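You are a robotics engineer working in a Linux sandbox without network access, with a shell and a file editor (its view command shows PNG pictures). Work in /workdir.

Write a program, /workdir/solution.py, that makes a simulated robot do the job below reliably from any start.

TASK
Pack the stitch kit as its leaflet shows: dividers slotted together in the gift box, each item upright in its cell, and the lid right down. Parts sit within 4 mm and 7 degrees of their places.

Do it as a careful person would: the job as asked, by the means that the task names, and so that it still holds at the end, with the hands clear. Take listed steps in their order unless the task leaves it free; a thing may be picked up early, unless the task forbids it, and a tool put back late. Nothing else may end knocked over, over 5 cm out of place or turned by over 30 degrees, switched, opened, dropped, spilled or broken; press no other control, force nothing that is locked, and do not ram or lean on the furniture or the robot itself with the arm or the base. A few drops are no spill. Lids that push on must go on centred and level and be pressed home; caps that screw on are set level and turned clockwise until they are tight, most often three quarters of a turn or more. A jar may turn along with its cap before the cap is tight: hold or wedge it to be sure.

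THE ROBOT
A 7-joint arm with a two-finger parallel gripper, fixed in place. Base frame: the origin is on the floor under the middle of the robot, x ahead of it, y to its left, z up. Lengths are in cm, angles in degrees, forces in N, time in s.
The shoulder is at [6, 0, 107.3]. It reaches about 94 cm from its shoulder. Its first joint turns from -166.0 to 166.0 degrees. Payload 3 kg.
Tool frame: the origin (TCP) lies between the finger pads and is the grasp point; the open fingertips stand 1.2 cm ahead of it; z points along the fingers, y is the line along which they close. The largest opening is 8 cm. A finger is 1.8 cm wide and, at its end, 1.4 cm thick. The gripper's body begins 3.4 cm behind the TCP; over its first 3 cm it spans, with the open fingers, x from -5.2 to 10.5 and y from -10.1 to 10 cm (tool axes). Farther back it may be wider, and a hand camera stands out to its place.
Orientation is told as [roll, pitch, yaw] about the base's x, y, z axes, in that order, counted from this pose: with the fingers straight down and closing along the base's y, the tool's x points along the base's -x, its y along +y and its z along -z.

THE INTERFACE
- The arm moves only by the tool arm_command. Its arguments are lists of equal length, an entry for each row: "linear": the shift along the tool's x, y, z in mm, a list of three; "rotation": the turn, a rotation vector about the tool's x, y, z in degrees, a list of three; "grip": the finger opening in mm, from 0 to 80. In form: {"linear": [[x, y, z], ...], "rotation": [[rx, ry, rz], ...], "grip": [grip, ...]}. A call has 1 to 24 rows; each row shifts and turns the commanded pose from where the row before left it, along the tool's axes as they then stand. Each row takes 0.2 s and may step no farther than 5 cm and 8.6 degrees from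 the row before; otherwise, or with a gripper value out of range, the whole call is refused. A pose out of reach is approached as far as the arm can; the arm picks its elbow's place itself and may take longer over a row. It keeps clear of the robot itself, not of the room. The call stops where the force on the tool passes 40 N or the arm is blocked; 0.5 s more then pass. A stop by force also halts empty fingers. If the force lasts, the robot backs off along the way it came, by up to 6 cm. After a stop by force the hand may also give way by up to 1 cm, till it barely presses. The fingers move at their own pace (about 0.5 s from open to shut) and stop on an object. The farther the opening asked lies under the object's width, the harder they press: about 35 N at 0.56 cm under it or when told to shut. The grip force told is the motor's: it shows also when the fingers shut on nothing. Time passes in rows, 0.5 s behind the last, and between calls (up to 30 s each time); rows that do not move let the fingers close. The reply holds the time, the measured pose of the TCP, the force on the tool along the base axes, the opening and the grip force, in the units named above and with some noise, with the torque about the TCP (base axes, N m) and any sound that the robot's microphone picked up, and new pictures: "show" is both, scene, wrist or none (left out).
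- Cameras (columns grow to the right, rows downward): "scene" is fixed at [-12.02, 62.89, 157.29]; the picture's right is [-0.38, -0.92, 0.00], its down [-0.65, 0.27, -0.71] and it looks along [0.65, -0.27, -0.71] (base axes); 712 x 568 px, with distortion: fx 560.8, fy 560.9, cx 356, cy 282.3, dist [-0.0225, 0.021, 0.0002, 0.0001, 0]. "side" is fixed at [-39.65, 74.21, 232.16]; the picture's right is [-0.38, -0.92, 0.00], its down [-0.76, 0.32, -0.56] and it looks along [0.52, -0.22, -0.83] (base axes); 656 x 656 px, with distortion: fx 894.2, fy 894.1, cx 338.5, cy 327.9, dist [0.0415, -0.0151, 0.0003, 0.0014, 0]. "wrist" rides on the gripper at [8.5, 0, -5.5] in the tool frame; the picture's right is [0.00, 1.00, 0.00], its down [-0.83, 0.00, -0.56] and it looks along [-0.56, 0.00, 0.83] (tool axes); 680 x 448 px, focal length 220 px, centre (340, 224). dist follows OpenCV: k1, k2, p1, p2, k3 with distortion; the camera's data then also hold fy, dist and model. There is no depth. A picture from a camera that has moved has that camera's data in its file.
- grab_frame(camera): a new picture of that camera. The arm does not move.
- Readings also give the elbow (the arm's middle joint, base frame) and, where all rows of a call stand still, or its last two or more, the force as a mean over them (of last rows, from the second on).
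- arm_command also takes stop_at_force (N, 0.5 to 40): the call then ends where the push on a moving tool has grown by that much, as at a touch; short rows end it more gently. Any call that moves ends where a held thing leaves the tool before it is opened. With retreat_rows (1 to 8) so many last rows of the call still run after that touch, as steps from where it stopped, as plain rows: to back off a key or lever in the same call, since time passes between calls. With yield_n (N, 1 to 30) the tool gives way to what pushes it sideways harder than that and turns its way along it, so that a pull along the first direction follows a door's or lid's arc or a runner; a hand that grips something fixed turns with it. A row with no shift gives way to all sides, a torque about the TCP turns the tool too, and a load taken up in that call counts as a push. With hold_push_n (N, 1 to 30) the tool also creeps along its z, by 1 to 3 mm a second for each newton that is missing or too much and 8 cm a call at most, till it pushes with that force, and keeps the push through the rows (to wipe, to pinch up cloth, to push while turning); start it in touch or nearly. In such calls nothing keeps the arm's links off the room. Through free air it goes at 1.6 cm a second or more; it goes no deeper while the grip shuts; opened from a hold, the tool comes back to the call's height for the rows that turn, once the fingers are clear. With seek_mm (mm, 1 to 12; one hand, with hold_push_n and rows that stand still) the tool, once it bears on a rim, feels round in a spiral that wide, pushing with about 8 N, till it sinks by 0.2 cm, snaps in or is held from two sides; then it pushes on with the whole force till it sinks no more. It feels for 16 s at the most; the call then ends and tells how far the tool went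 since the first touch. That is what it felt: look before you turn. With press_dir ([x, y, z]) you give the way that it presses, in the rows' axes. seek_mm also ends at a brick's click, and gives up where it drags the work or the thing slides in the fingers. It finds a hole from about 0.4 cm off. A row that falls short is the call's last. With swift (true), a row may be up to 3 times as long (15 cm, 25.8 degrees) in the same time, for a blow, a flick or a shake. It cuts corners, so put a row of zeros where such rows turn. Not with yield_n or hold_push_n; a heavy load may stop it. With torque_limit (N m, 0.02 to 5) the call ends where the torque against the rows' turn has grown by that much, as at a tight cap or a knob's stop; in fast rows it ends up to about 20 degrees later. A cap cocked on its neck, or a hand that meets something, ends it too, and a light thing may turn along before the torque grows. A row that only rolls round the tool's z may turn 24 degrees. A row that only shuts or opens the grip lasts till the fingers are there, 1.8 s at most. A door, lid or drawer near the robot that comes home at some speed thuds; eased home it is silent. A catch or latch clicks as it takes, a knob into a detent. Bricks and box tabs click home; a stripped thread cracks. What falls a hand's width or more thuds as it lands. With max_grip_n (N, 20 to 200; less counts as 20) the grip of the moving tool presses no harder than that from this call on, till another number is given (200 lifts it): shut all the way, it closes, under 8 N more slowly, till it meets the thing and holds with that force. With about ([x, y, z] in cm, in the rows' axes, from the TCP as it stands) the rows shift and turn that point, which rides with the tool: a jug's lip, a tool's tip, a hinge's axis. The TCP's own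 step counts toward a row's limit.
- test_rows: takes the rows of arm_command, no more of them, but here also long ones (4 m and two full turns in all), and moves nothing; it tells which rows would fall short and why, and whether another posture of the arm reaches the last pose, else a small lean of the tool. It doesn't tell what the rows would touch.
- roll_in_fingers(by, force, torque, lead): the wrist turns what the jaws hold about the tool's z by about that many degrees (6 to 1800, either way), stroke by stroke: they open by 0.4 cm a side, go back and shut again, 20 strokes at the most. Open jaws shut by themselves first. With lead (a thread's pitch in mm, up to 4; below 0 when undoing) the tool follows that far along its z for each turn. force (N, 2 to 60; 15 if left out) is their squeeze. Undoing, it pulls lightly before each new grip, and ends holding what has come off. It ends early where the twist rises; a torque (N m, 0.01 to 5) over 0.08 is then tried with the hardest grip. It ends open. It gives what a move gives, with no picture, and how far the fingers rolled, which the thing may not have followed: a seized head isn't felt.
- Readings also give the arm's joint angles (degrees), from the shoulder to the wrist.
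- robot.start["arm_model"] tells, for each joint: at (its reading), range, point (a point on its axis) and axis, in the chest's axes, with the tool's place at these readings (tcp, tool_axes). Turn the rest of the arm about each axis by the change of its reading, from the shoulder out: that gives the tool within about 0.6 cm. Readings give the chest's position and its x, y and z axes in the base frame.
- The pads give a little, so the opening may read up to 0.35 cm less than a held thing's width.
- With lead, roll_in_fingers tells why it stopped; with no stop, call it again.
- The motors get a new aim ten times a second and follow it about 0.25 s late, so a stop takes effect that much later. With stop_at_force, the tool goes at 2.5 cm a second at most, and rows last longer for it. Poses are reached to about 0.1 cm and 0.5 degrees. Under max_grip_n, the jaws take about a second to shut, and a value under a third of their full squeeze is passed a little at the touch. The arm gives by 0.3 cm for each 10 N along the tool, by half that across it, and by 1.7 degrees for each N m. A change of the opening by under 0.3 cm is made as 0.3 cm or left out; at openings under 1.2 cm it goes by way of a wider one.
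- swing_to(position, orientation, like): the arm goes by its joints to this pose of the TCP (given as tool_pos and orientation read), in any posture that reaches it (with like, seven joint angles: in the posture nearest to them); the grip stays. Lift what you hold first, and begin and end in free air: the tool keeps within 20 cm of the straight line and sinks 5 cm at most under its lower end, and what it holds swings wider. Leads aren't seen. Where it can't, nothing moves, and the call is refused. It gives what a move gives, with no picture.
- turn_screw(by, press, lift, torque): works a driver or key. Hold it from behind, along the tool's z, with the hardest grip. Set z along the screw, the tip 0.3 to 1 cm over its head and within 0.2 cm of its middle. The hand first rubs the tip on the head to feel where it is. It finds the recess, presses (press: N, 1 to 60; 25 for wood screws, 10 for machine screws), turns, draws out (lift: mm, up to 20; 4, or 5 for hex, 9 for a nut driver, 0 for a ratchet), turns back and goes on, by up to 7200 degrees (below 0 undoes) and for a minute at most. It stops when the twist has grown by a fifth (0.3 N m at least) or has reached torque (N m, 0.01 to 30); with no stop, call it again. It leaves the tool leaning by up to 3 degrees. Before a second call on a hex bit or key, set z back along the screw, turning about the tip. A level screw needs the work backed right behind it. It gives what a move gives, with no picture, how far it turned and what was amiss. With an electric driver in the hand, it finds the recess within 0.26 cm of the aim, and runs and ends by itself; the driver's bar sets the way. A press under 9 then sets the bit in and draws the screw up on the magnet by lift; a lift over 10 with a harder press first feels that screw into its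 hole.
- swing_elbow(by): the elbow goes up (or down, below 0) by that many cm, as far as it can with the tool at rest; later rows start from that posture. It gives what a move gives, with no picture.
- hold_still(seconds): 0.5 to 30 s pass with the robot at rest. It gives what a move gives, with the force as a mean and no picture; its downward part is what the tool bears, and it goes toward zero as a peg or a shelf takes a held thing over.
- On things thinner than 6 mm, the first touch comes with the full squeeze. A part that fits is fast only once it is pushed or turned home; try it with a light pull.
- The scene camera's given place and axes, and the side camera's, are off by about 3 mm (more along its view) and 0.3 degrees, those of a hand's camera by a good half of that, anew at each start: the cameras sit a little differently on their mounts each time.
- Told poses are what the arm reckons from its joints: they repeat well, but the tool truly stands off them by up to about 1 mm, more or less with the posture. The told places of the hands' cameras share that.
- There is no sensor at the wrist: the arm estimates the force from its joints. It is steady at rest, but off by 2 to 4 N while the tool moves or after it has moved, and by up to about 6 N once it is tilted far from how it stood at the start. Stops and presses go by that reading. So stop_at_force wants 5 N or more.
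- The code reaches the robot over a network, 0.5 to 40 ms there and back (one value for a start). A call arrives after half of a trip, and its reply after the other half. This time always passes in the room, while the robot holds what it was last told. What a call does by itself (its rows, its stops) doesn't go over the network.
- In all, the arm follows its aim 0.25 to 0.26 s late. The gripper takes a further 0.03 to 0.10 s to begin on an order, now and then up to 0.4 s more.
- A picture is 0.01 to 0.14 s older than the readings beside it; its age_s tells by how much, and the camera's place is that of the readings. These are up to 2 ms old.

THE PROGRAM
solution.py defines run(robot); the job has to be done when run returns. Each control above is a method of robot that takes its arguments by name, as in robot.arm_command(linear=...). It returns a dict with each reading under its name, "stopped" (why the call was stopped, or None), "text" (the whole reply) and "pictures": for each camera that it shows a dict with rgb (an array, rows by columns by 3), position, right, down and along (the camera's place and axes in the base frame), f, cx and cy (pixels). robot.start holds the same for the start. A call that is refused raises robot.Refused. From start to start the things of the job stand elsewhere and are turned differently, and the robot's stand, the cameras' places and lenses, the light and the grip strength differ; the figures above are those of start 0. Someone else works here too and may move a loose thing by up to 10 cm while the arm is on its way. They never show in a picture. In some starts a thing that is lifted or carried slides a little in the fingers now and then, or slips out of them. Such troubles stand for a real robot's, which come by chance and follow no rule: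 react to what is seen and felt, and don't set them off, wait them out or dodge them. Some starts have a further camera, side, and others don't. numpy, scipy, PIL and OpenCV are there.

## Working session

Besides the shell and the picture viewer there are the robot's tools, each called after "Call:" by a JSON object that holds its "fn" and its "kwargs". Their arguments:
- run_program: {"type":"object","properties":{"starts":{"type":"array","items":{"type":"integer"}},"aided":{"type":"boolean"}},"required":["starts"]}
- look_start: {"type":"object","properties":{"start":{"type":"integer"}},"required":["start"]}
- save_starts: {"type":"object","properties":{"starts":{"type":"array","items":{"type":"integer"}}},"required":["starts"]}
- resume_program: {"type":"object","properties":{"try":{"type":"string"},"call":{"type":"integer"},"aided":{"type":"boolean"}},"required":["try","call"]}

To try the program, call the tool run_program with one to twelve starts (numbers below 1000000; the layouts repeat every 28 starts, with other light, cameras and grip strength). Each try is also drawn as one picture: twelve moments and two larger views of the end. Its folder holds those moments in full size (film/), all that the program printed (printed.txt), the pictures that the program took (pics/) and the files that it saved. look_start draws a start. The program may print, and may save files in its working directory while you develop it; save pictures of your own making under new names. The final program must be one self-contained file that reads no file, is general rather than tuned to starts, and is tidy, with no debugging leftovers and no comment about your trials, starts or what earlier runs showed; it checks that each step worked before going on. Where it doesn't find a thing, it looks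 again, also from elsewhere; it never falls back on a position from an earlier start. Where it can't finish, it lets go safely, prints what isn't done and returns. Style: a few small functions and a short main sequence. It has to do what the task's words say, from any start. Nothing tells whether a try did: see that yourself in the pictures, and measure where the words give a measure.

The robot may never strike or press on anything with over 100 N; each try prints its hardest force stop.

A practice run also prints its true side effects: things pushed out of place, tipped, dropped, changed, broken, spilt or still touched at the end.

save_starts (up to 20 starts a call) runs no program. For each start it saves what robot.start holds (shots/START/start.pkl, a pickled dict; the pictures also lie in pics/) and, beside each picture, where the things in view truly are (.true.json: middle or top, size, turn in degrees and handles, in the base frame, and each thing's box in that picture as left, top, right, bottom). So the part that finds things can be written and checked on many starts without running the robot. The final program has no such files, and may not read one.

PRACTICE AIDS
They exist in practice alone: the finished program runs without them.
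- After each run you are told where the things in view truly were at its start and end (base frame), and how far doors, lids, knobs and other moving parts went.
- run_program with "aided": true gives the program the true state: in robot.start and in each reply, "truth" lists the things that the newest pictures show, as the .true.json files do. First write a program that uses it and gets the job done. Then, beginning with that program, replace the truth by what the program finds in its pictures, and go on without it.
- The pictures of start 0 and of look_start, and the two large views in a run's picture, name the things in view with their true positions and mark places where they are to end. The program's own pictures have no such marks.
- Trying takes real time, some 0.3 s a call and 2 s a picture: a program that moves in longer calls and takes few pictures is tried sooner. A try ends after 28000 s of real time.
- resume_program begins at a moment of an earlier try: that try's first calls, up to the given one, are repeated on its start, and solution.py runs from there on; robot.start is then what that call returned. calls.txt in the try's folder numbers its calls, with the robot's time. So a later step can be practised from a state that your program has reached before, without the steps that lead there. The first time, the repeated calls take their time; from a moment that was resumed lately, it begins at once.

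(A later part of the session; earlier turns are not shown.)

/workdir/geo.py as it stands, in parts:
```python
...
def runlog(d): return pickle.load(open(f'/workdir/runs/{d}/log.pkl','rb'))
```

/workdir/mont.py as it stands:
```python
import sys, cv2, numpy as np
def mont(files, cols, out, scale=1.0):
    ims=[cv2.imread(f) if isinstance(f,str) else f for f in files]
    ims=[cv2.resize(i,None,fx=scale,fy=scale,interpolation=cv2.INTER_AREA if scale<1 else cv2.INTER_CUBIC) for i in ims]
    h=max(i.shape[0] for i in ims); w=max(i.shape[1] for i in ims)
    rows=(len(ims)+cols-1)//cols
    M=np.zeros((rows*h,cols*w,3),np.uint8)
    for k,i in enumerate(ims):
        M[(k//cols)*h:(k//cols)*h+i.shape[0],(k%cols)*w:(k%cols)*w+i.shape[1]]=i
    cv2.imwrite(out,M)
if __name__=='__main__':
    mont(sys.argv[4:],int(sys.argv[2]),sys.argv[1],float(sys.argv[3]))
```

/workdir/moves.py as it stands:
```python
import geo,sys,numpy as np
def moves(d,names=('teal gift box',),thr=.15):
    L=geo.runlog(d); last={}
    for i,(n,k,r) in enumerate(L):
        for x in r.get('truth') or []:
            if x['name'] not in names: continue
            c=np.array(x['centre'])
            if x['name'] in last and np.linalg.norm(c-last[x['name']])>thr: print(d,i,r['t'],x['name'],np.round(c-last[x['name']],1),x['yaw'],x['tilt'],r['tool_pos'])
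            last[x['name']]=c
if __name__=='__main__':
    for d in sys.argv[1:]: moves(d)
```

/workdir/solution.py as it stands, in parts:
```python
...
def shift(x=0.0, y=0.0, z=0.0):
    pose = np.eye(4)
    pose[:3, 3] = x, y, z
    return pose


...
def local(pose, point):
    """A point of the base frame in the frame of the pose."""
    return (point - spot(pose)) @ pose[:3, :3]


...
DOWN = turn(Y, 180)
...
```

```bash
cd /workdir; cat runs/009_start2/notes.txt | cut -c1-170
```

```text
[2] calibrated 0.98 [ 0.06  0.11  0.02  0.01 -0.   -0.02]
[7] box [ 59.76  38.59  79.38   0.    -0.   -44.94] mat [-0.09 -2.14 -4.6   0.    0.    0.69] leaflet [-2.42 22.35 -5.8   0.    0.    1.79] [1.   1.09 1.3 ]
[7] found lid 0.87 [26.32  6.81 -2.71] 0.00
[7] found long divider 0.45 [  0.07 -13.96  -3.09] 0.00
[7] found short divider 0.64 [17.52 -9.3  -3.05] 0.00
[7] found short divider 0.59 [22.7  -9.21 -3.02] 0.00
[7] found short divider 0.54 [27.98 -9.17 -3.09] 0.00
[7] found short divider 0.46 [33.16 -9.18 -3.09] 0.00
[7] found purple spool 0.67 [-36.44  -2.7   -2.58] 0.00
[7] found blue spool 0.45 [11.29  9.92 -2.53] 0.00
[7] found green spool 0.70 [-21.53 -12.55  -2.6 ] 0.00
[7] found yellow spool 0.79 [-37.31 -14.42  -2.62] 0.00
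[7] found red spool 0.74 [-34.29   6.59  -2.6 ] 0.00
[7] found pin tin 0.68 [-22.79  -3.35  -3.7 ] 0.00
[7] found tape measure 0.75 [-29.74 -19.16  -3.59] 0.00
[7] found thimble 0.79 [-24.3   12.55  -3.55] 0.00
[7] found bead pot 0.82 [-24.33   2.69  -2.7 ] 0.00
[7] found black spool 0.68 [-31.72  -0.38  -2.61] 0.00
[7] found white tin 0.69 [-4.09 -9.43 -3.69] 0.00
[8] follow long divider 0.76 [ 0.02 -0.03  0.01  0.   -0.    0.23]
[12] take long divider 0.01 0.23 [ 0.   0.   1.3  0.  -0.   0. ]
[14] follow gift box 0.80 [ 0.06 -0.04  0.06 -0.   -0.    0.1 ]
[14]    then 0.88 [ 0.06 -0.04  0.06 -0.   -0.    0.1 ]
[16] follow gift box 0.78 [-0.3   0.02 -0.03 -0.   -0.   -0.43]
[16]    then 0.86 [-0.3   0.02 -0.03 -0.   -0.   -0.43]
[18] slot 0.17 [-0.05  0.06  0.03 -0.1   0.1   0.23]
[21] follow gift box 0.72 [ 0.08 -0.   -0.01 -0.   -0.    0.49]
[21]    then 0.79 [ 0.08 -0.   -0.01 -0.   -0.    0.49]
[21] inspect long divider 0.64 [ 0.05  0.08 -0.06  0.02  0.03 -0.59]
[22] follow short divider 0.74 [ 0.07 -0.02 -0.01  0.    0.   -0.11]
[26] take short divider -0.04 0.25 [ 2.6  0.   1.3  0.  -0.   0. ]
[28] follow gift box 0.77 [-0.04 -0.    0.02 -0.   -0.   -0.01]
[28]    then 0.85 [-0.04 -0.    0.02 -0.   -0.   -0.01]
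[30] follow gift box 0.72 [-0.05 -0.09 -0.01 -0.   -0.   -0.04]
[30]    then 0.79 [-0.05 -0.09 -0.01 -0.   -0.   -0.04]
[32] slot 0.22 [ 0.04  0.02 -0.02 -0.    0.   -0.32]
[35] follow gift box 0.73 [ 0.03 -0.07 -0.01 -0.    0.    0.12]
[35]    then 0.80 [ 0.03 -0.07 -0.01 -0.    0.    0.12]
[35] inspect short divider 0.55 [-0.07 -0.02  0.06 -0.42 -0.11  0.39]
[36] follow short divider 0.34 [ 0.   -0.06  0.   -0.   -0.   -0.18]
[36]    then 0.38 [ 0.   -0.06  0.   -0.   -0.   -0.18]
[40] take short divider -0.04 0.25 [ 2.6  0.   1.3  0.  -0.   0. ]
[42] follow gift box 0.88 [-0.03 -0.04  0.02 -0.    0.   -0.01]
[42]    then 0.96 [-0.03 -0.04  0.02 -0.    0.   -0.01]
[44] follow gift box 0.63 [-0.   -0.04  0.01 -0.    0.   -0.18]
[44]    then 0.70 [-0.   -0.04  0.01 -0.    0.   -0.18]
[46] slot 0.23 [-0.08 -0.02 -0.03 -0.1  -0.    0.02]
[49] follow gift box 0.75 [ 0.   -0.   -0.01  0.   -0.    0.  ]
[49]    then 0.83 [ 0.   -0.   -0.01  0.   -0.    0.  ]
[49] inspect short divider 0.53 [-0.02 -0.03  0.17 -0.26 -0.13  0.23]
[50] follow short divider 0.74 [ 0.05  0.02 -0.    0.    0.    0.35]
[54] take short divider -0.08 0.25 [ 2.6  0.   1.3  0.  -0.   0. ]
[56] follow gift box 0.86 [-0.02  0.04 -0.   -0.   -0.    0.  ]
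[56]    then 0.94 [-0.02  0.04 -0.   -0.   -0.    0.  ]
[58] follow gift box 0.68 [-0.02 -0.06  0.01 -0.   -0.    0.21]
[58]    then 0.75 [-0.02 -0.06  0.01 -0.   -0.    0.21]
[60] slot 0.19 [ 0.01  0.02  0.01 -0.1   0.   -0.07]
[63] follow gift box 0.75 [ 0.01 -0.09 -0.01 -0.    0.    0.31]
[63]    then 0.83 [ 0.01 -0.09 -0.01 -0.    0.    0.31]
[63] inspect short divider 0.46 [-0.06  0.01  0.16 -0.08 -0.13  0.01]
[64] follow short divider 0.33 [ 0.09  0.02 -0.   -0.   -0.    0.11]
[64]    then 0.36 [ 0.09  0.02 -0.   -0.   -0.    0.11]
[68] take short divider -0.06 0.25 [ 2.6  0.   1.3  0.  -0.   0. ]
[70] follow gift box 0.85 [-0.06 -0.05  0.01 -0.    0.   -0.05]
[70]    then 0.94 [-0.06 -0.05  0.01 -0.    0.   -0.05]
[72] follow gift box 0.67 [ 0.02  0.02 -0.02 -0.    0.    0.04]
[72]    then 0.73 [ 0.02  0.02 -0.02 -0.    0.    0.04]
[74] slot 0.17 [-0.09  0.02  0.03 -0.3  -0.    0.52]
[77] follow gift box 0.87 [ 0.02 -0.02  0.02  0.    0.   -0.02]
[77]    then 0.96 [ 0.02 -0.02  0.02  0.    0.   -0.02]
[77] inspect short divider 0.56 [-0.03  0.07  0.17 -0.32 -0.19 -0.2 ]
[77] plan purple spool 0.00 1
[78] follow purple spool 0.72 [ 0.09 -0.02 -0.06 -0.   -0.    0.  ]
[82] take purple spool 0.05 2.67 [ 0.    0.    2.35  0.   -0.    0.  ]
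[84] held 0.45 [ 0.03  0.   -0.02  0.   -0.22 -0.  ] 0.45 [ 0.05  0.   -0.03  0.02 -0.39 -0.04]
[84] follow gift box 0.86 [ 0.01  0.03 -0.02 -0.    0.   -0.01]
[84]    then 0.94 [ 0.01  0.03 -0.02 -0.    0.   -0.01]
[86] drop purple spool -0.04 [ 0.06 -0.05  1.26 -0.22 -0.56 89.91]
[89] follow gift box 0.66 [ 0.02 -0.03  0.   -0.    0.   -0.  ]
[89]    then 0.73 [ 0.02 -0.03  0.   -0.    0.   -0.  ]
[89] inspect purple spool 0.77 [ 0.06 -0.06 -0.    0.   -0.    0.  ]
[89] plan blue spool 0.00 1
[90] follow blue spool 0.68 [-0.08 -0.1  -0.08 -0.   -0.    0.  ]
[94] take blue spool -0.03 2.66 [ 0.    0.    2.35  0.   -0.    0.  ]
[96] held 0.43 [ 0.05 -0.   -0.02 -0.   -0.36  0.  ] 0.42 [ 0.13 -0.   -0.08  0.19 -0.44 -0.09]
[96] follow gift box 0.82 [-0.05  0.02 -0.01 -0.    0.    0.06]
[96]    then 0.90 [-0.05  0.02 -0.01 -0.    0.    0.06]
[98] drop blue spool -0.09 [ 0.05 -0.08  0.81 -0.34  0.03 90.36]
[99] STOP stopped in row 1: the force on the tool passed its limit at 40 N (the readings are from after the stop); the commanded pose is now the measured one F=[0.4, 1.5,
[101] follow gift box 0.83 [ 0.03 -0.01  0.02  0.    0.   -0.04]
[101]    then 0.91 [ 0.03 -0.01  0.02  0.    0.   -0.04]
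[101] inspect blue spool 0.79 [ 0.07 -0.14  0.   -0.    0.   -0.  ]
[101] plan green spool 0.00 1
[102] follow green spool 0.68 [ 0.1  -0.02 -0.09  0.   -0.    0.  ]
[106] take green spool -0.01 2.67 [ 0.    0.    2.35  0.   -0.    0.  ]
[108] held 0.42 [ 0.04 -0.    0.01 -0.   -0.14  0.  ] 0.41 [ 0.06  0.01  0.   -0.06 -0.29 -0.13]
[108] follow gift box 0.75 [-0.05  0.04 -0.01 -0.    0.   -0.02]
[108]    then 0.82 [-0.05  0.04 -0.01 -0.    0.   -0.02]
[110] drop green spool -0.09 [-0.03  0.04  0.81  0.19  0.13 89.92]
[113] follow gift box 0.76 [ 0.05 -0.04 -0.    0.   -0.    0.02]
[113]    then 0.84 [ 0.05 -0.04 -0.    0.   -0.    0.02]
[113] inspect green spool 0.78 [-0.02 -0.03  0.01 -0.   -0.    0.  ]
[113] plan yellow spool 0.00 1
[114] follow yellow spool 0.73 [ 0.12 -0.02 -0.07 -0.   -0.    0.  ]
[118] take yellow spool 0.06 2.68 [ 0.    0.    2.35  0.   -0.    0.  ]
[120] held 0.44 [ 0.02 -0.    0.03 -0.   -0.04  0.  ] 0.36 [-0.43 -0.03  0.58  0.15 -4.34  0.17]
[120] follow gift box 0.70 [-0.02  0.06 -0.01 -0.   -0.    0.01]
[120]    then 0.77 [-0.02  0.06 -0.01 -0.   -0.    0.01]
[122] drop yellow spool 0.00 [-0.03  0.04  0.9   0.11  0.04 89.89]
[125] follow gift box 0.61 [ 0.02 -0.03  0.01  0.   -0.    0.01]
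[125]    then 0.67 [ 0.02 -0.03  0.01  0.   -0.    0.01]
[125] inspect yellow spool 0.78 [ 0.02 -0.01  0.01  0.   -0.    0.  ]
[125] plan red spool 0.00 1
[126] follow red spool 0.73 [ 0.12 -0.09 -0.08 -0.   -0.    0.  ]
[130] take red spool -0.04 2.67 [ 0.    0.    2.35  0.   -0.    0.  ]
[132] held 0.45 [-0.    0.    0.03  0.   -0.09  0.  ] 0.45 [-0.18  0.02  0.55 -0.09 -8.4  -0.14]
[132] follow gift box 0.66 [-0.02  0.05 -0.02 -0.   -0.   -0.06]
[132]    then 0.73 [-0.02  0.05 -0.02 -0.   -0.   -0.06]
[134] drop red spool -0.04 [ 0.06 -0.01  1.36 -0.17  0.17 90.15]
[137] follow gift box 0.62 [ 0.21 -0.02  0.   -0.   -0.   -0.03]
[137]    then 0.68 [ 0.21 -0.02  0.   -0.   -0.   -0.03]
[137] inspect red spool 0.78 [ 0.12 -0.03  0.01 -0.   -0.    0.  ]
[137] plan pin tin 0.00 1
[138] follow pin tin 0.62 [ 0.1  -0.06 -0.04 -0.    0.   -0.  ]
[142] take pin tin -0.00 3.14 [ 0.   0.   1.3  0.  -0.   0. ]
[144] held 0.69 [ 0.08  0.   -0.02  0.    0.57  0.  ] 0.82 [ 0.28  0.01 -0.19 -0.08 -1.42  0.06]
[144] follow gift box 0.62 [-0.03 -0.02  0.03  0.    0.    0.02]
[144]    then 0.68 [-0.03 -0.02  0.03  0.    0.    0.02]
[146] drop pin tin -0.01 [-0.01  0.01  2.18 -0.28  0.15 89.91]
[149] follow gift box 0.66 [ 0.02 -0.01 -0.02 -0.   -0.    0.02]
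[149]    then 0.72 [ 0.02 -0.01 -0.02 -0.   -0.    0.02]
[149] inspect pin tin 0.71 [ 0.04 -0.29 -0.05 -0.    0.   -0.  ]
[151] STOP stopped in row 11: the force on the tool changed by as much as was asked; the commanded pose now lies on the row's line, as far along as the tool got F=[0.0, 1
[154] follow gift box 0.66 [ 0.   -0.01 -0.   -0.    0.   -0.01]
[154]    then 0.73 [ 0.   -0.01 -0.   -0.    0.   -0.01]
[154] inspect pin tin 0.71 [ 0.03 -0.25 -0.05 -0.    0.    0.  ]
[154] plan tape measure 0.00 1
[155] follow tape measure 0.72 [ 0.06  0.01 -0.03  0.    0.   -0.  ]
[159] take tape measure 0.00 3.22 [ 0.   0.   1.3  0.  -0.   0. ]
[161] held 0.12 [ 0.03 -0.   -0.04  0.    0.39 -0.  ] 0.09 [ 0.49 -0.   -0.68 -0.21 12.01  0.08]
[161] follow gift box 0.76 [-0.03 -0.    0.02  0.    0.   -0.03]
[161]    then 0.84 [-0.03 -0.    0.02  0.    0.   -0.03]
[163] drop tape measure 0.01 [-0.03  0.04  2.41  0.17 -0.17 90.07]
[166] follow gift box 0.81 [ 0.03 -0.02 -0.02 -0.    0.    0.01]
[166]    then 0.89 [ 0.03 -0.02 -0.02 -0.    0.    0.01]
[166] inspect tape measure 0.82 [-0.02  0.05 -0.02 -0.    0.   -0.  ]
[166] plan thimble 2.00 4
[167] follow thimble 0.81 [ 0.16 -0.1  -0.01  0.   -0.   -0.  ]
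[171] take thimble 0.02 1.52 [ 0.   0.   1.3  0.  -8.   0. ]
[173] held 0.63 [-0.02  0.    0.04  0.    0.07 -0.  ] 0.75 [-0.22  0.01  0.17  0.12  5.65  0.02]
[173] follow gift box 0.64 [-0.06  0.03 -0.    0.    0.    0.04]
[173]    then 0.71 [-0.06  0.03 -0.    0.    0.    0.04]
[175] drop thimble 0.09 [ 0.04  0.07  2.58  0.29 -0.1  90.05]
[178] follow gift box 0.75 [ 0.06  0.01  0.02  0.    0.   -0.02]
[178]    then 0.82 [ 0.06  0.01  0.02  0.    0.   -0.02]
[178] inspect thimble 0.61 [ 0.09  0.62  0.01 -0.   -0.    0.  ]
[180] STOP stopped in row 11: the force on the tool changed by as much as was asked; the commanded pose now lies on the row's line, as far along as the tool got F=[-0.7, 
[183] follow gift box 0.73 [-0.02 -0.03 -0.02 -0.    0.   -0.02]
[183]    then 0.80 [-0.02 -0.03 -0.02 -0.    0.   -0.02]
[183] inspect thimble 0.68 [ 0.04  0.41  0.01  0.   -0.    0.  ]
[185] STOP stopped in row 11: the force on the tool changed by as much as was asked; the commanded pose now lies on the row's line, as far along as the tool got F=[1.1, 0
[188] follow gift box 0.75 [ 0.   -0.01  0.   -0.   -0.    0.01]
[188]    then 0.83 [ 0.   -0.01  0.   -0.   -0.    0.01]
[188] inspect thimble 0.73 [-0.03  0.33  0.01 -0.   -0.    0.  ]
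[190] STOP stopped in row 12: the force on the tool changed by as much as was asked; the commanded pose now lies on the row's line, as far along as the tool got F=[1.7, 1
[192] plan thimble 13.79 4
[193] follow thimble 0.58 [-0.08 -0.04 -0.   -0.   -0.    0.  ]
```

```bash
cd /workdir; cat runs/009_start3/notes.txt | cut -c1-170 | grep -v "gift box\|then" | awk 'NR<20 || NR>60'
```

```text
[2] calibrated 0.96 [ 0.42  0.02 -0.38 -0.07 -0.    0.09]
[7] box [ 52.6   45.55  79.36   0.     0.   -45.05] mat [-0.01 -1.63 -4.6   0.    0.    0.03] leaflet [-10.44  22.34  -5.8    0.     0.   -14.81] [1.   1.13 1.35]
[7] found lid 0.87 [26.51  7.03 -2.74] 0.00
[7] found long divider 0.56 [  0.03 -13.48  -3.06] 0.00
[7] found short divider 0.63 [27.96 -8.98 -3.05] 0.00
[7] found short divider 0.58 [17.53 -8.98 -3.04] 0.00
[7] found short divider 0.57 [22.73 -8.98 -3.02] 0.00
[7] found short divider 0.47 [33.16 -8.98 -3.12] 0.00
[7] found purple spool 0.78 [-16.54 -11.19  -2.65] 0.00
[7] found blue spool 0.66 [-20.32   7.94  -2.61] 0.00
[7] found green spool 0.78 [-34.13   4.4   -2.66] 0.00
[7] found yellow spool 0.65 [  5.05 -17.29  -2.62] 0.00
[7] found red spool 0.75 [12.64 -8.57 -2.65] 0.00
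[7] found pin tin 0.66 [-6.46 -9.9  -3.69] 0.00
[7] found tape measure 0.74 [-39.37 -10.    -3.74] 0.00
[7] found thimble 0.79 [-34.26  12.18  -3.53] 0.00
[7] found bead pot 0.54 [-36.42  -2.8   -2.7 ] 0.00
[7] found black spool 0.75 [-28.16   7.53  -2.72] 0.00
[7] found white tin 0.11 [21.94 -2.55 -2.68] 89.66
[118] take yellow spool -0.04 2.65 [ 0.    0.    2.35  0.   -0.    0.  ]
[120] held 0.42 [-0.    0.    0.02  0.   -0.18 -0.  ] 0.43 [-0.04 -0.    0.05  0.09 -0.65  0.22]
[122] drop yellow spool -0.07 [ 0.06  0.    0.93 -0.09 -0.22 89.96]
[125] inspect yellow spool 0.69 [ 0.06  0.02  0.   -0.   -0.    0.  ]
[125] plan red spool 0.00 1
[126] follow red spool 0.73 [ 0.1   0.03 -0.08  0.   -0.   -0.  ]
[130] take red spool -0.04 2.65 [ 0.    0.    2.35  0.   -0.    0.  ]
[132] held 0.46 [ 0.03 -0.    0.06 -0.   -0.01  0.  ] 0.43 [-0.35 -0.02  0.52 -0.1  -3.68  0.18]
[134] drop red spool 0.10 [ 0.05  0.03  1.5  -0.3   0.15 90.16]
[137] inspect red spool 0.64 [ 0.14 -0.05 -0.   -0.   -0.    0.  ]
[137] plan pin tin 0.00 1
[138] follow pin tin 0.63 [ 0.1  -0.   -0.06  0.   -0.   -0.  ]
[142] take pin tin -0.03 3.12 [ 0.   0.   1.3  0.  -0.   0. ]
[144] held 0.41 [ 0.11  0.    0.02 -0.    0.54  0.  ] 0.21 [-0.43 -0.05  0.7  -0.08 -3.2   0.19]
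[146] drop pin tin -0.02 [ 0.02 -0.02  2.48 -0.11 -0.36 90.15]
[149] inspect pin tin 0.74 [ 0.05 -0.15 -0.04 -0.   -0.   -0.  ]
[149] plan tape measure 0.00 1
[150] follow tape measure 0.70 [ 0.08 -0.05 -0.04 -0.    0.   -0.  ]
[154] take tape measure -0.07 3.24 [ 0.   0.   1.3  0.  -0.   0. ]
[156] STOP stopped in row 8: the held thing left the tool; the commanded pose is now the measured one F=[1.3, 0.4, 0.5] z=[40.77, 50.06, 83.5]
[156] SLIPPED tape measure
[161] found lid 0.90 [26.25  6.99 -2.73] 0.00
[161] found tape measure 0.81 [-18.7   -6.49  -3.74] 0.00
[161] found thimble 0.79 [-34.48  12.19  -3.52] 0.00
[161] found bead pot 0.52 [-36.68  -2.78  -2.74] 0.00
[161] found black spool 0.71 [-28.41   7.56  -2.67] 0.00
[161] found white tin 0.00  
[161] plan tape measure 0.00 1
[162] follow tape measure 0.70 [ 0.05 -0.   -0.01  0.    0.    0.  ]
[166] take tape measure -0.01 3.24 [ 0.   0.   1.3  0.  -0.   0. ]
[168] held 0.11 [ 0.07  0.    0.02 -0.    0.61 -0.  ] 0.12 [ 0.05  0.01  0.05 -0.04  3.12 -0.09]
[170] drop tape measure 0.02 [ 0.04  0.06  2.42  0.23 -0.07 90.31]
[173] inspect tape measure 0.85 [ 0.05 -0.03 -0.01 -0.    0.    0.  ]
[173] plan thimble 16.30 11
[175] follow thimble 0.22 [-0.1  -0.05 -0.   -0.   -0.    0.  ]
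[181] found lid 0.86 [26.24  6.97 -2.73] 0.00
[181] found thimble 0.79 [-34.48  12.23  -3.52] 0.00
[181] found bead pot 0.53 [-36.66  -2.77  -2.7 ] 0.00
[181] found black spool 0.70 [-28.39   7.57  -2.66] 0.00
[181] found white tin 0.00  
[181] plan thimble 16.60 11
[183] follow thimble 0.24 [-0.09 -0.01 -0.   -0.   -0.    0.  ]
[187] take thimble -0.05 1.64 [ 0.    0.    0.77  0.   24.    0.  ]
[189] held 0.48 [-0.08  0.   -0.04 -0.    0.04 -0.  ] 0.44 [-0.09  0.01 -0.03 -0.08 -1.37 -0.1 ]
[190] held 0.65 [-0.01  0.   -0.01 -0.   -0.04 -0.  ] 0.58 [ 0.43  0.   -0.6  -0.01  0.23 -0.02]
[192] STOP stopped in row 4: the force on the tool changed by as much as was asked; the commanded pose now lies on the row's line, as far along as the tool got F=[1.7, -0
[192] park thimble 0 0.41
[194] plan thimble 0.00 1
[195] follow thimble 0.80 [ 0.05 -0.06  0.01  0.    0.   -0.  ]
[199] take thimble 0.04 1.48 [ 0.   0.   1.3  0.  -0.   0. ]
[201] held 0.73 [0.01 0.   0.02 0.   0.02 0.  ] 0.71 [ 0.3  -0.01 -0.08 -0.1   1.74  0.07]
[203] drop thimble -0.03 [ 0.01  0.    2.07 -0.01  0.01 89.97]
[206] inspect thimble 0.80 [-0.    0.05 -0.01  0.    0.    0.  ]
[206] plan bead pot 0.00 1
[207] follow bead pot 0.58 [ 0.04 -0.   -0.03  0.   -0.   -0.  ]
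[211] take bead pot 0.10 2.81 [ 0.   0.   2.3  0.  -0.   0. ]
[213] held 0.41 [ 0.05 -0.    0.02 -0.   -0.16 -0.  ] 0.27 [  0.1   -0.    -0.3    0.11 -11.06  -0.03]
[215] drop bead pot -0.02 [-0.02 -0.05  1.38 -0.35  0.03 89.92]
[218] inspect bead pot 0.94 [ 0.01 -0.02 -0.   -0.    0.    0.  ]
[218] plan black spool 0.00 1
[219] follow black spool 0.71 [ 0.12  0.01 -0.08  0.   -0.    0.  ]
[223] take black spool 0.01 2.65 [ 0.    0.    2.35  0.   -0.    0.  ]
[225] held 0.51 [-0.   -0.    0.01 -0.    0.09 -0.  ] 0.54 [-0.19 -0.02  0.41 -0.07 -5.48 -0.01]
[227] drop black spool -0.02 [-0.02  0.01  1.28 -0.15 -0.01 89.64]
[230] inspect black spool 0.63 [-0.04 -0.08 -0.01 -0.    0.    0.  ]
[235] found lid 0.89 [26.24  6.96 -2.72] 0.00
[235] found white tin 0.00  
[240] found lid 0.88 [26.27  6.99 -2.73] 0.00
[240] found white tin 0.23 [ 0.73 -5.4  -2.45] 91.72
[245] found lid 0.85 [26.28  6.98 -2.76] 0.00
[245] found white tin 0.07 [ 9.36 -2.24 -2.45] 105.27
```

```bash
cd /workdir; ls runs/009_start3/pics | head -20; python3 - <<'E'
import cv2,glob
from mont import mont
f=sorted(glob.glob('runs/009_start3/pics/*_wrist.png'))
mont([cv2.imread(x)[::-1,::-1].copy() for x in f[2:7]]+[cv2.imread(f[-6])[::-1,::-1].copy()],2,'v/a.png')
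E
```

```text
000_scene.json
000_scene.png
000_side.json
000_side.png
000_wrist.json
000_wrist.png
002_wrist.json
002_wrist.png
003_wrist.json
003_wrist.png
005_wrist.json
005_wrist.png
006_wrist.json
006_wrist.png
007_wrist.json
007_wrist.png
009_wrist.json
009_wrist.png
010_wrist.json
010_wrist.png
```

View /workdir/v/a.png

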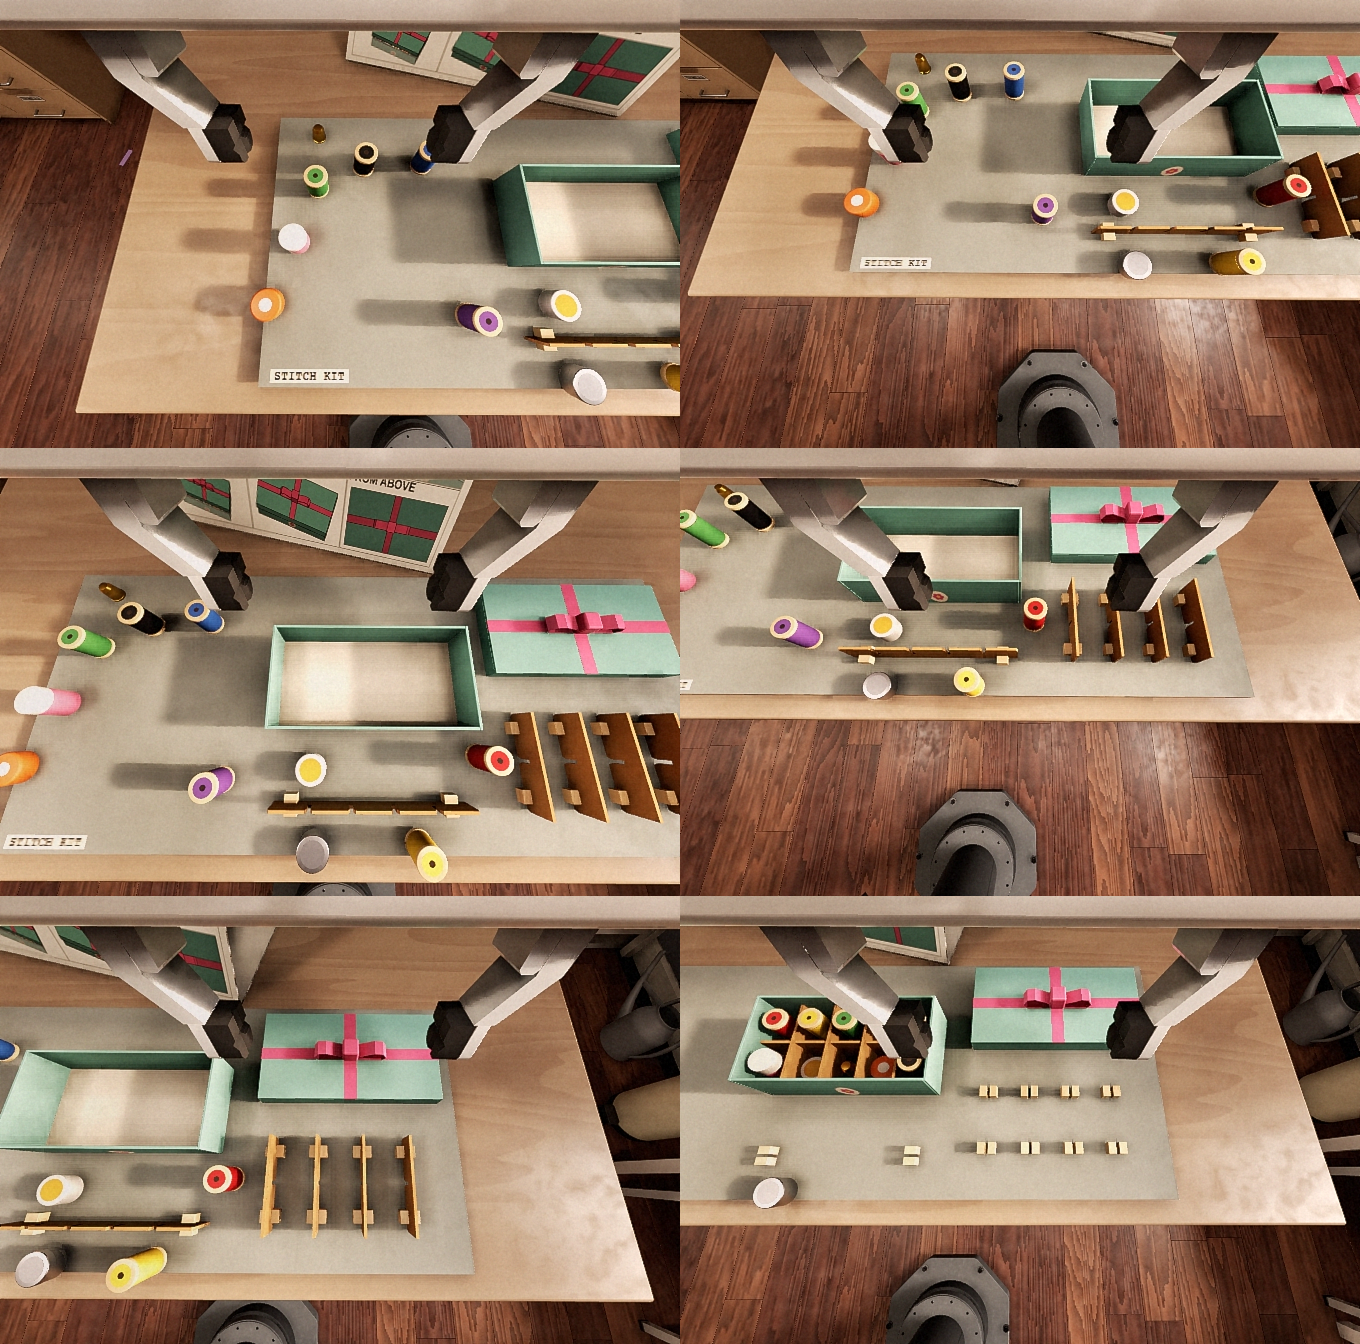

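```bash
cd /workdir; cat > held.py <<'E'
import geo,sys,numpy as np
from solution import *
np.set_printoptions(precision=2,suppress=True,linewidth=160)
def tool(r):
    p=shift(*r['tool_pos']); p[:3,:3]=Rotation.from_euler("xyz",r["orientation"],degrees=True).as_matrix()@DOWN[:3,:3]; return p
for d in sys.argv[1:]:
    L=geo.runlog(d); last={}
    for i,(n,k,r) in enumerate(L):
        if not r['pictures']: continue
        T=tool(r)
        for x in r.get('truth') or []:
            c=np.array(x['centre']); l=local(T,c)
            if r['finger_force']>5 and norm(l)<4.5 and abs(l[1])<.5: print(d,i,x['name'],l,x['tilt'],r['gripper_width'],r['finger_force'])
E
python3 held.py 009_start2 009_start3; python3 - <<'E'
import geo
L=geo.runlog('009_start2')
for i in (97,98,99,100): print(i,L[i][1].get('grip'),L[i][2]['text'][:600].replace('\n',' | '))
E
python3 moves.py 009_start2 009_start3
```

```text
009_start2 14 long divider [ 0.   -0.05  1.2 ] 0 0.23 31.9
009_start2 16 teal gift box [ 0.02 -0.02  3.32] 0 0.23 32.0
009_start2 16 long divider [-0.04  0.05  1.22] 0 0.23 32.0
009_start2 28 short divider [ 2.76 -0.06  1.21] 0 0.25 31.9
009_start2 30 short divider [ 2.81 -0.01  1.17] 0 0.25 32.3
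009_start2 42 short divider [2.68 0.01 1.23] 0 0.25 31.8
009_start2 44 short divider [2.66 0.03 1.17] 0 0.25 31.9
009_start2 56 short divider [ 2.74 -0.03  1.14] 0 0.25 31.9
009_start2 58 short divider [ 2.81 -0.01  1.13] 0 0.25 32.6
009_start2 70 short divider [ 2.76 -0.06  1.24] 0 0.25 32.0
009_start2 72 short divider [ 2.79 -0.    1.23] 0 0.25 31.6
009_start2 84 purple thread spool [ 0.01 -0.04  2.36] 1 2.67 31.7
009_start2 96 blue thread spool [-0.01 -0.05  2.28] 1 2.66 32.3
009_start2 108 green thread spool [ 0.02 -0.04  2.26] 1 2.67 31.7
009_start2 120 yellow thread spool [-0.04 -0.05  2.24] 1 2.68 31.9
009_start2 132 red thread spool [ 0.18 -0.04  2.24] 0 2.67 31.8
009_start2 144 silver pin tin [ 0.11 -0.05  1.22] 0 3.14 31.7
009_start2 161 orange tape measure [0.08 0.01 1.31] 0 3.22 32.3
009_start2 173 brass thimble [0.38 0.   1.08] 0 1.52 31.7
009_start3 14 long divider [0.08 0.02 1.22] 0 0.23 37.1
009_start3 16 teal gift box [0.05 0.02 3.28] 0 0.23 36.4
009_start3 16 long divider [0.05 0.03 1.18] 0 0.23 36.4
009_start3 28 short divider [ 2.5  -0.    1.13] 0 0.23 37.2
009_start3 30 short divider [2.57 0.01 1.2 ] 0 0.23 36.4
009_start3 42 short divider [ 2.6  -0.05  1.25] 0 0.23 36.9
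009_start3 44 short divider [2.67 0.01 1.16] 0 0.23 37.1
009_start3 56 short divider [2.55 0.06 1.25] 0 0.23 37.0
009_start3 58 short divider [ 2.57 -0.05  1.25] 0 0.23 36.6
009_start3 70 short divider [ 2.62 -0.03  1.17] 0 0.23 36.6
009_start3 72 short divider [2.57 0.05 1.22] 0 0.23 37.1
009_start3 84 purple thread spool [0.07 0.07 2.16] 1 2.65 36.8
009_start3 96 blue thread spool [-0.05  0.02  2.22] 1 2.65 37.1
009_start3 108 green thread spool [ 0.09 -0.01  2.18] 1 2.65 36.8
009_start3 120 yellow thread spool [-0.06  0.01  2.16] 0 2.65 37.4
009_start3 132 red thread spool [0.08 0.04 2.13] 1 2.65 37.3
009_start3 168 orange tape measure [-0.05  0.05  1.13] 0 3.24 37.2
009_start3 189 brass thimble [-0.4   0.03  0.73] 3 1.6 37.5
009_start3 190 brass thimble [-0.34  0.05  0.78] 3 1.6 36.5
009_start3 201 brass thimble [ 0.04 -0.    1.19] 0 1.48 36.9
009_start3 213 pink bead pot [-0.09  0.02  2.29] 0 2.81 36.9
009_start3 225 black thread spool [0.07 0.01 2.22] 0 2.65 37.5
97 [0.0, 0.0, 0.0] t: 221.7 | tool_pos: [64.27, 37.42, 84.86] | orientation: [0.3, 0.5, 45.5] | ft_force: [1.2, 2.3, 1.1] | mean force: [1.32, 2.22, 1.01] | moment: [-0.12, 0.15, -0.05] | gripper_width: 2.66 | finger_force: 31.9 | joint angles: [35.5, 41.0, -3.3, 92.0, 3.2, 47.6, -14.6] | elbow: [28.2, 15.31, 125.8] | joints allow a turn about the tool's z of: [150.0, -220.0] | chest position: [0.02, -0.01, 107.3] | chest axes: [[1.0, 0.0, 0.0], [0.0, 1.0, 0.0], [0.0, 0.0, 1.0]]
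98 [0.0, 0.0, 0.0, 0.0, 0.0, 0.0, 0.0, 0.0, 0.0, 0.0, 0.0, 0.0, 0.0, 0.0] t: 225.1 | tool_pos: [64.21, 37.35, 80.26] | orientation: [-0.2, 0.8, 46.0] | ft_force: [0.9, 1.2, 1.1] | mean force: [0.85, 1.4, 1.04] | moment: [-0.08, 0.27, -0.08] | gripper_width: 2.66 | finger_force: 32.2 | joint angles: [35.4, 45.7, -3.1, 91.3, 2.7, 43.9, -14.7] | elbow: [29.4, 16.09, 123.51] | joints allow a turn about the tool's z of: [150.0, -220.0] | chest position: [0.02, -0.01, 107.3] | chest axes: [[1.0, 0.0, 0.0], [0.0, 1.0, 0.0], [0.0, 0.0, 1.0]]
99 [32.1, 32.1, 32.1] t: 225.9 | tool_pos: [64.22, 37.36, 80.25] | orientation: [-0.3, 0.7, 45.9] | ft_force: [0.4, 1.5, -0.7] | mean force: [0.15, 1.09, 2.86] | moment: [-0.26, -0.02, 0.06] | gripper_width: 3.59 | finger_force: 0.0 | joint angles: [35.5, 45.7, -3.2, 91.4, 2.6, 43.7, -14.5] | elbow: [29.3, 16.1, 123.49] | joints allow a turn about the tool's z of: [150.0, -220.0] | chest position: [0.02, -0.01, 107.3] | chest axes: [[1.0, 0.0, 0.0], [0.0, 1.0, 0.0], [0.0, 0.0, 1.0]] | stops so far: 1, the hardest at 40 N | stopped in row 1: the force on the tool passed its limit at 40 N (the readings are from after the stop); the commanded po
100 [32.1, 32.1, 32.1] t: 227.0 | tool_pos: [64.19, 37.35, 83.34] | orientation: [-0.3, 0.7, 45.9] | ft_force: [1.3, 2.1, -1.8] | moment: [-0.24, 0.2, -0.12] | gripper_width: 3.19 | finger_force: 0.1 | joint angles: [35.5, 42.3, -3.2, 92.1, 2.3, 46.2, -14.4] | elbow: [28.59, 15.49, 125.08] | joints allow a turn about the tool's z of: [150.0, -220.0] | chest position: [0.02, -0.01, 107.3] | chest axes: [[1.0, 0.0, 0.0], [0.0, 1.0, 0.0], [0.0, 0.0, 1.0]] | stops so far: 1, the hardest at 40 N
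```

```bash
cd /workdir; python3 - <<'E'
import geo,numpy as np
L=geo.runlog('009_start2')
for i in (150,151,152,153,179,180,181,182,184,185,186): 
    r=L[i][2]; print(i,r['tool_pos'],r['orientation'],r['ft_force'],r['gripper_width'],np.round(np.sum(L[i][1]['linear'],0),1))
E
python3 - <<'E'
import cv2,glob
from mont import mont
d='runs/009_start2/pics/'
f=sorted(glob.glob(d+'*_wrist.png'))
import geo
L=geo.runlog('009_start2'); idx=[i for i,l in enumerate(L) if 'wrist' in l[2]['pictures']]
P=dict(zip(idx,f))
g=lambda i,y0,y1,x0,x1:cv2.resize(cv2.imread(P[i])[::-1,::-1][y0:y1,x0:x1],None,fx=2,fy=2,interpolation=cv2.INTER_CUBIC)
mont([g(i,60,260,230,450) for i in (84,144,161,173,28,14)],3,'v/a.png')
E
```

```text
150 [54.2, 39.1, 81.58] [-0.2, 0.2, 45.8] [0.4, 1.7, -1.0] 0.0 [72.7 -2.6 30.3]
151 [54.17, 39.13, 78.24] [0.2, 0.0, 45.3] [0.0, 1.0, 1.7] 0.0 [ 0.2  0.1 36.4]
152 [54.31, 39.38, 78.23] [0.2, 0.0, 45.3] [0.8, -0.2, 0.6] 0.0 [-2.9  0.4  0. ]
153 [54.39, 39.38, 82.19] [0.2, 0.0, 45.3] [1.5, 0.8, -0.4] 0.0 [ -0.    0.1 -40. ]
179 [58.27, 37.03, 82.21] [-0.2, 0.1, 45.6] [1.0, 0.6, 1.4] 0.0 [59.2 -4.9 26.7]
180 [58.26, 37.03, 78.76] [0.3, -0.1, 45.6] [-0.7, 1.5, 2.2] 0.0 [ 0.3 -0.1 36.9]
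181 [57.77, 36.67, 78.78] [0.3, -0.1, 45.6] [1.4, 3.5, 0.5] 0.0 [ 6.2  0.9 -0. ]
182 [57.76, 36.63, 82.71] [0.3, -0.1, 45.6] [1.6, 0.8, -1.8] 0.0 [ -0.1   0.2 -40. ]
184 [57.96, 36.83, 82.14] [-0.1, 0.2, 45.6] [0.3, 1.4, 0.3] 0.0 [62.5 -3.4 27.2]
185 [57.98, 36.83, 78.76] [-0.1, 0.2, 45.6] [1.1, 0.4, 2.1] 0.0 [-0.  -0.  36.5]
186 [57.72, 36.57, 78.76] [-0.1, 0.2, 45.6] [1.2, 1.6, 1.3] 0.0 [4.1 0.4 0. ]
```

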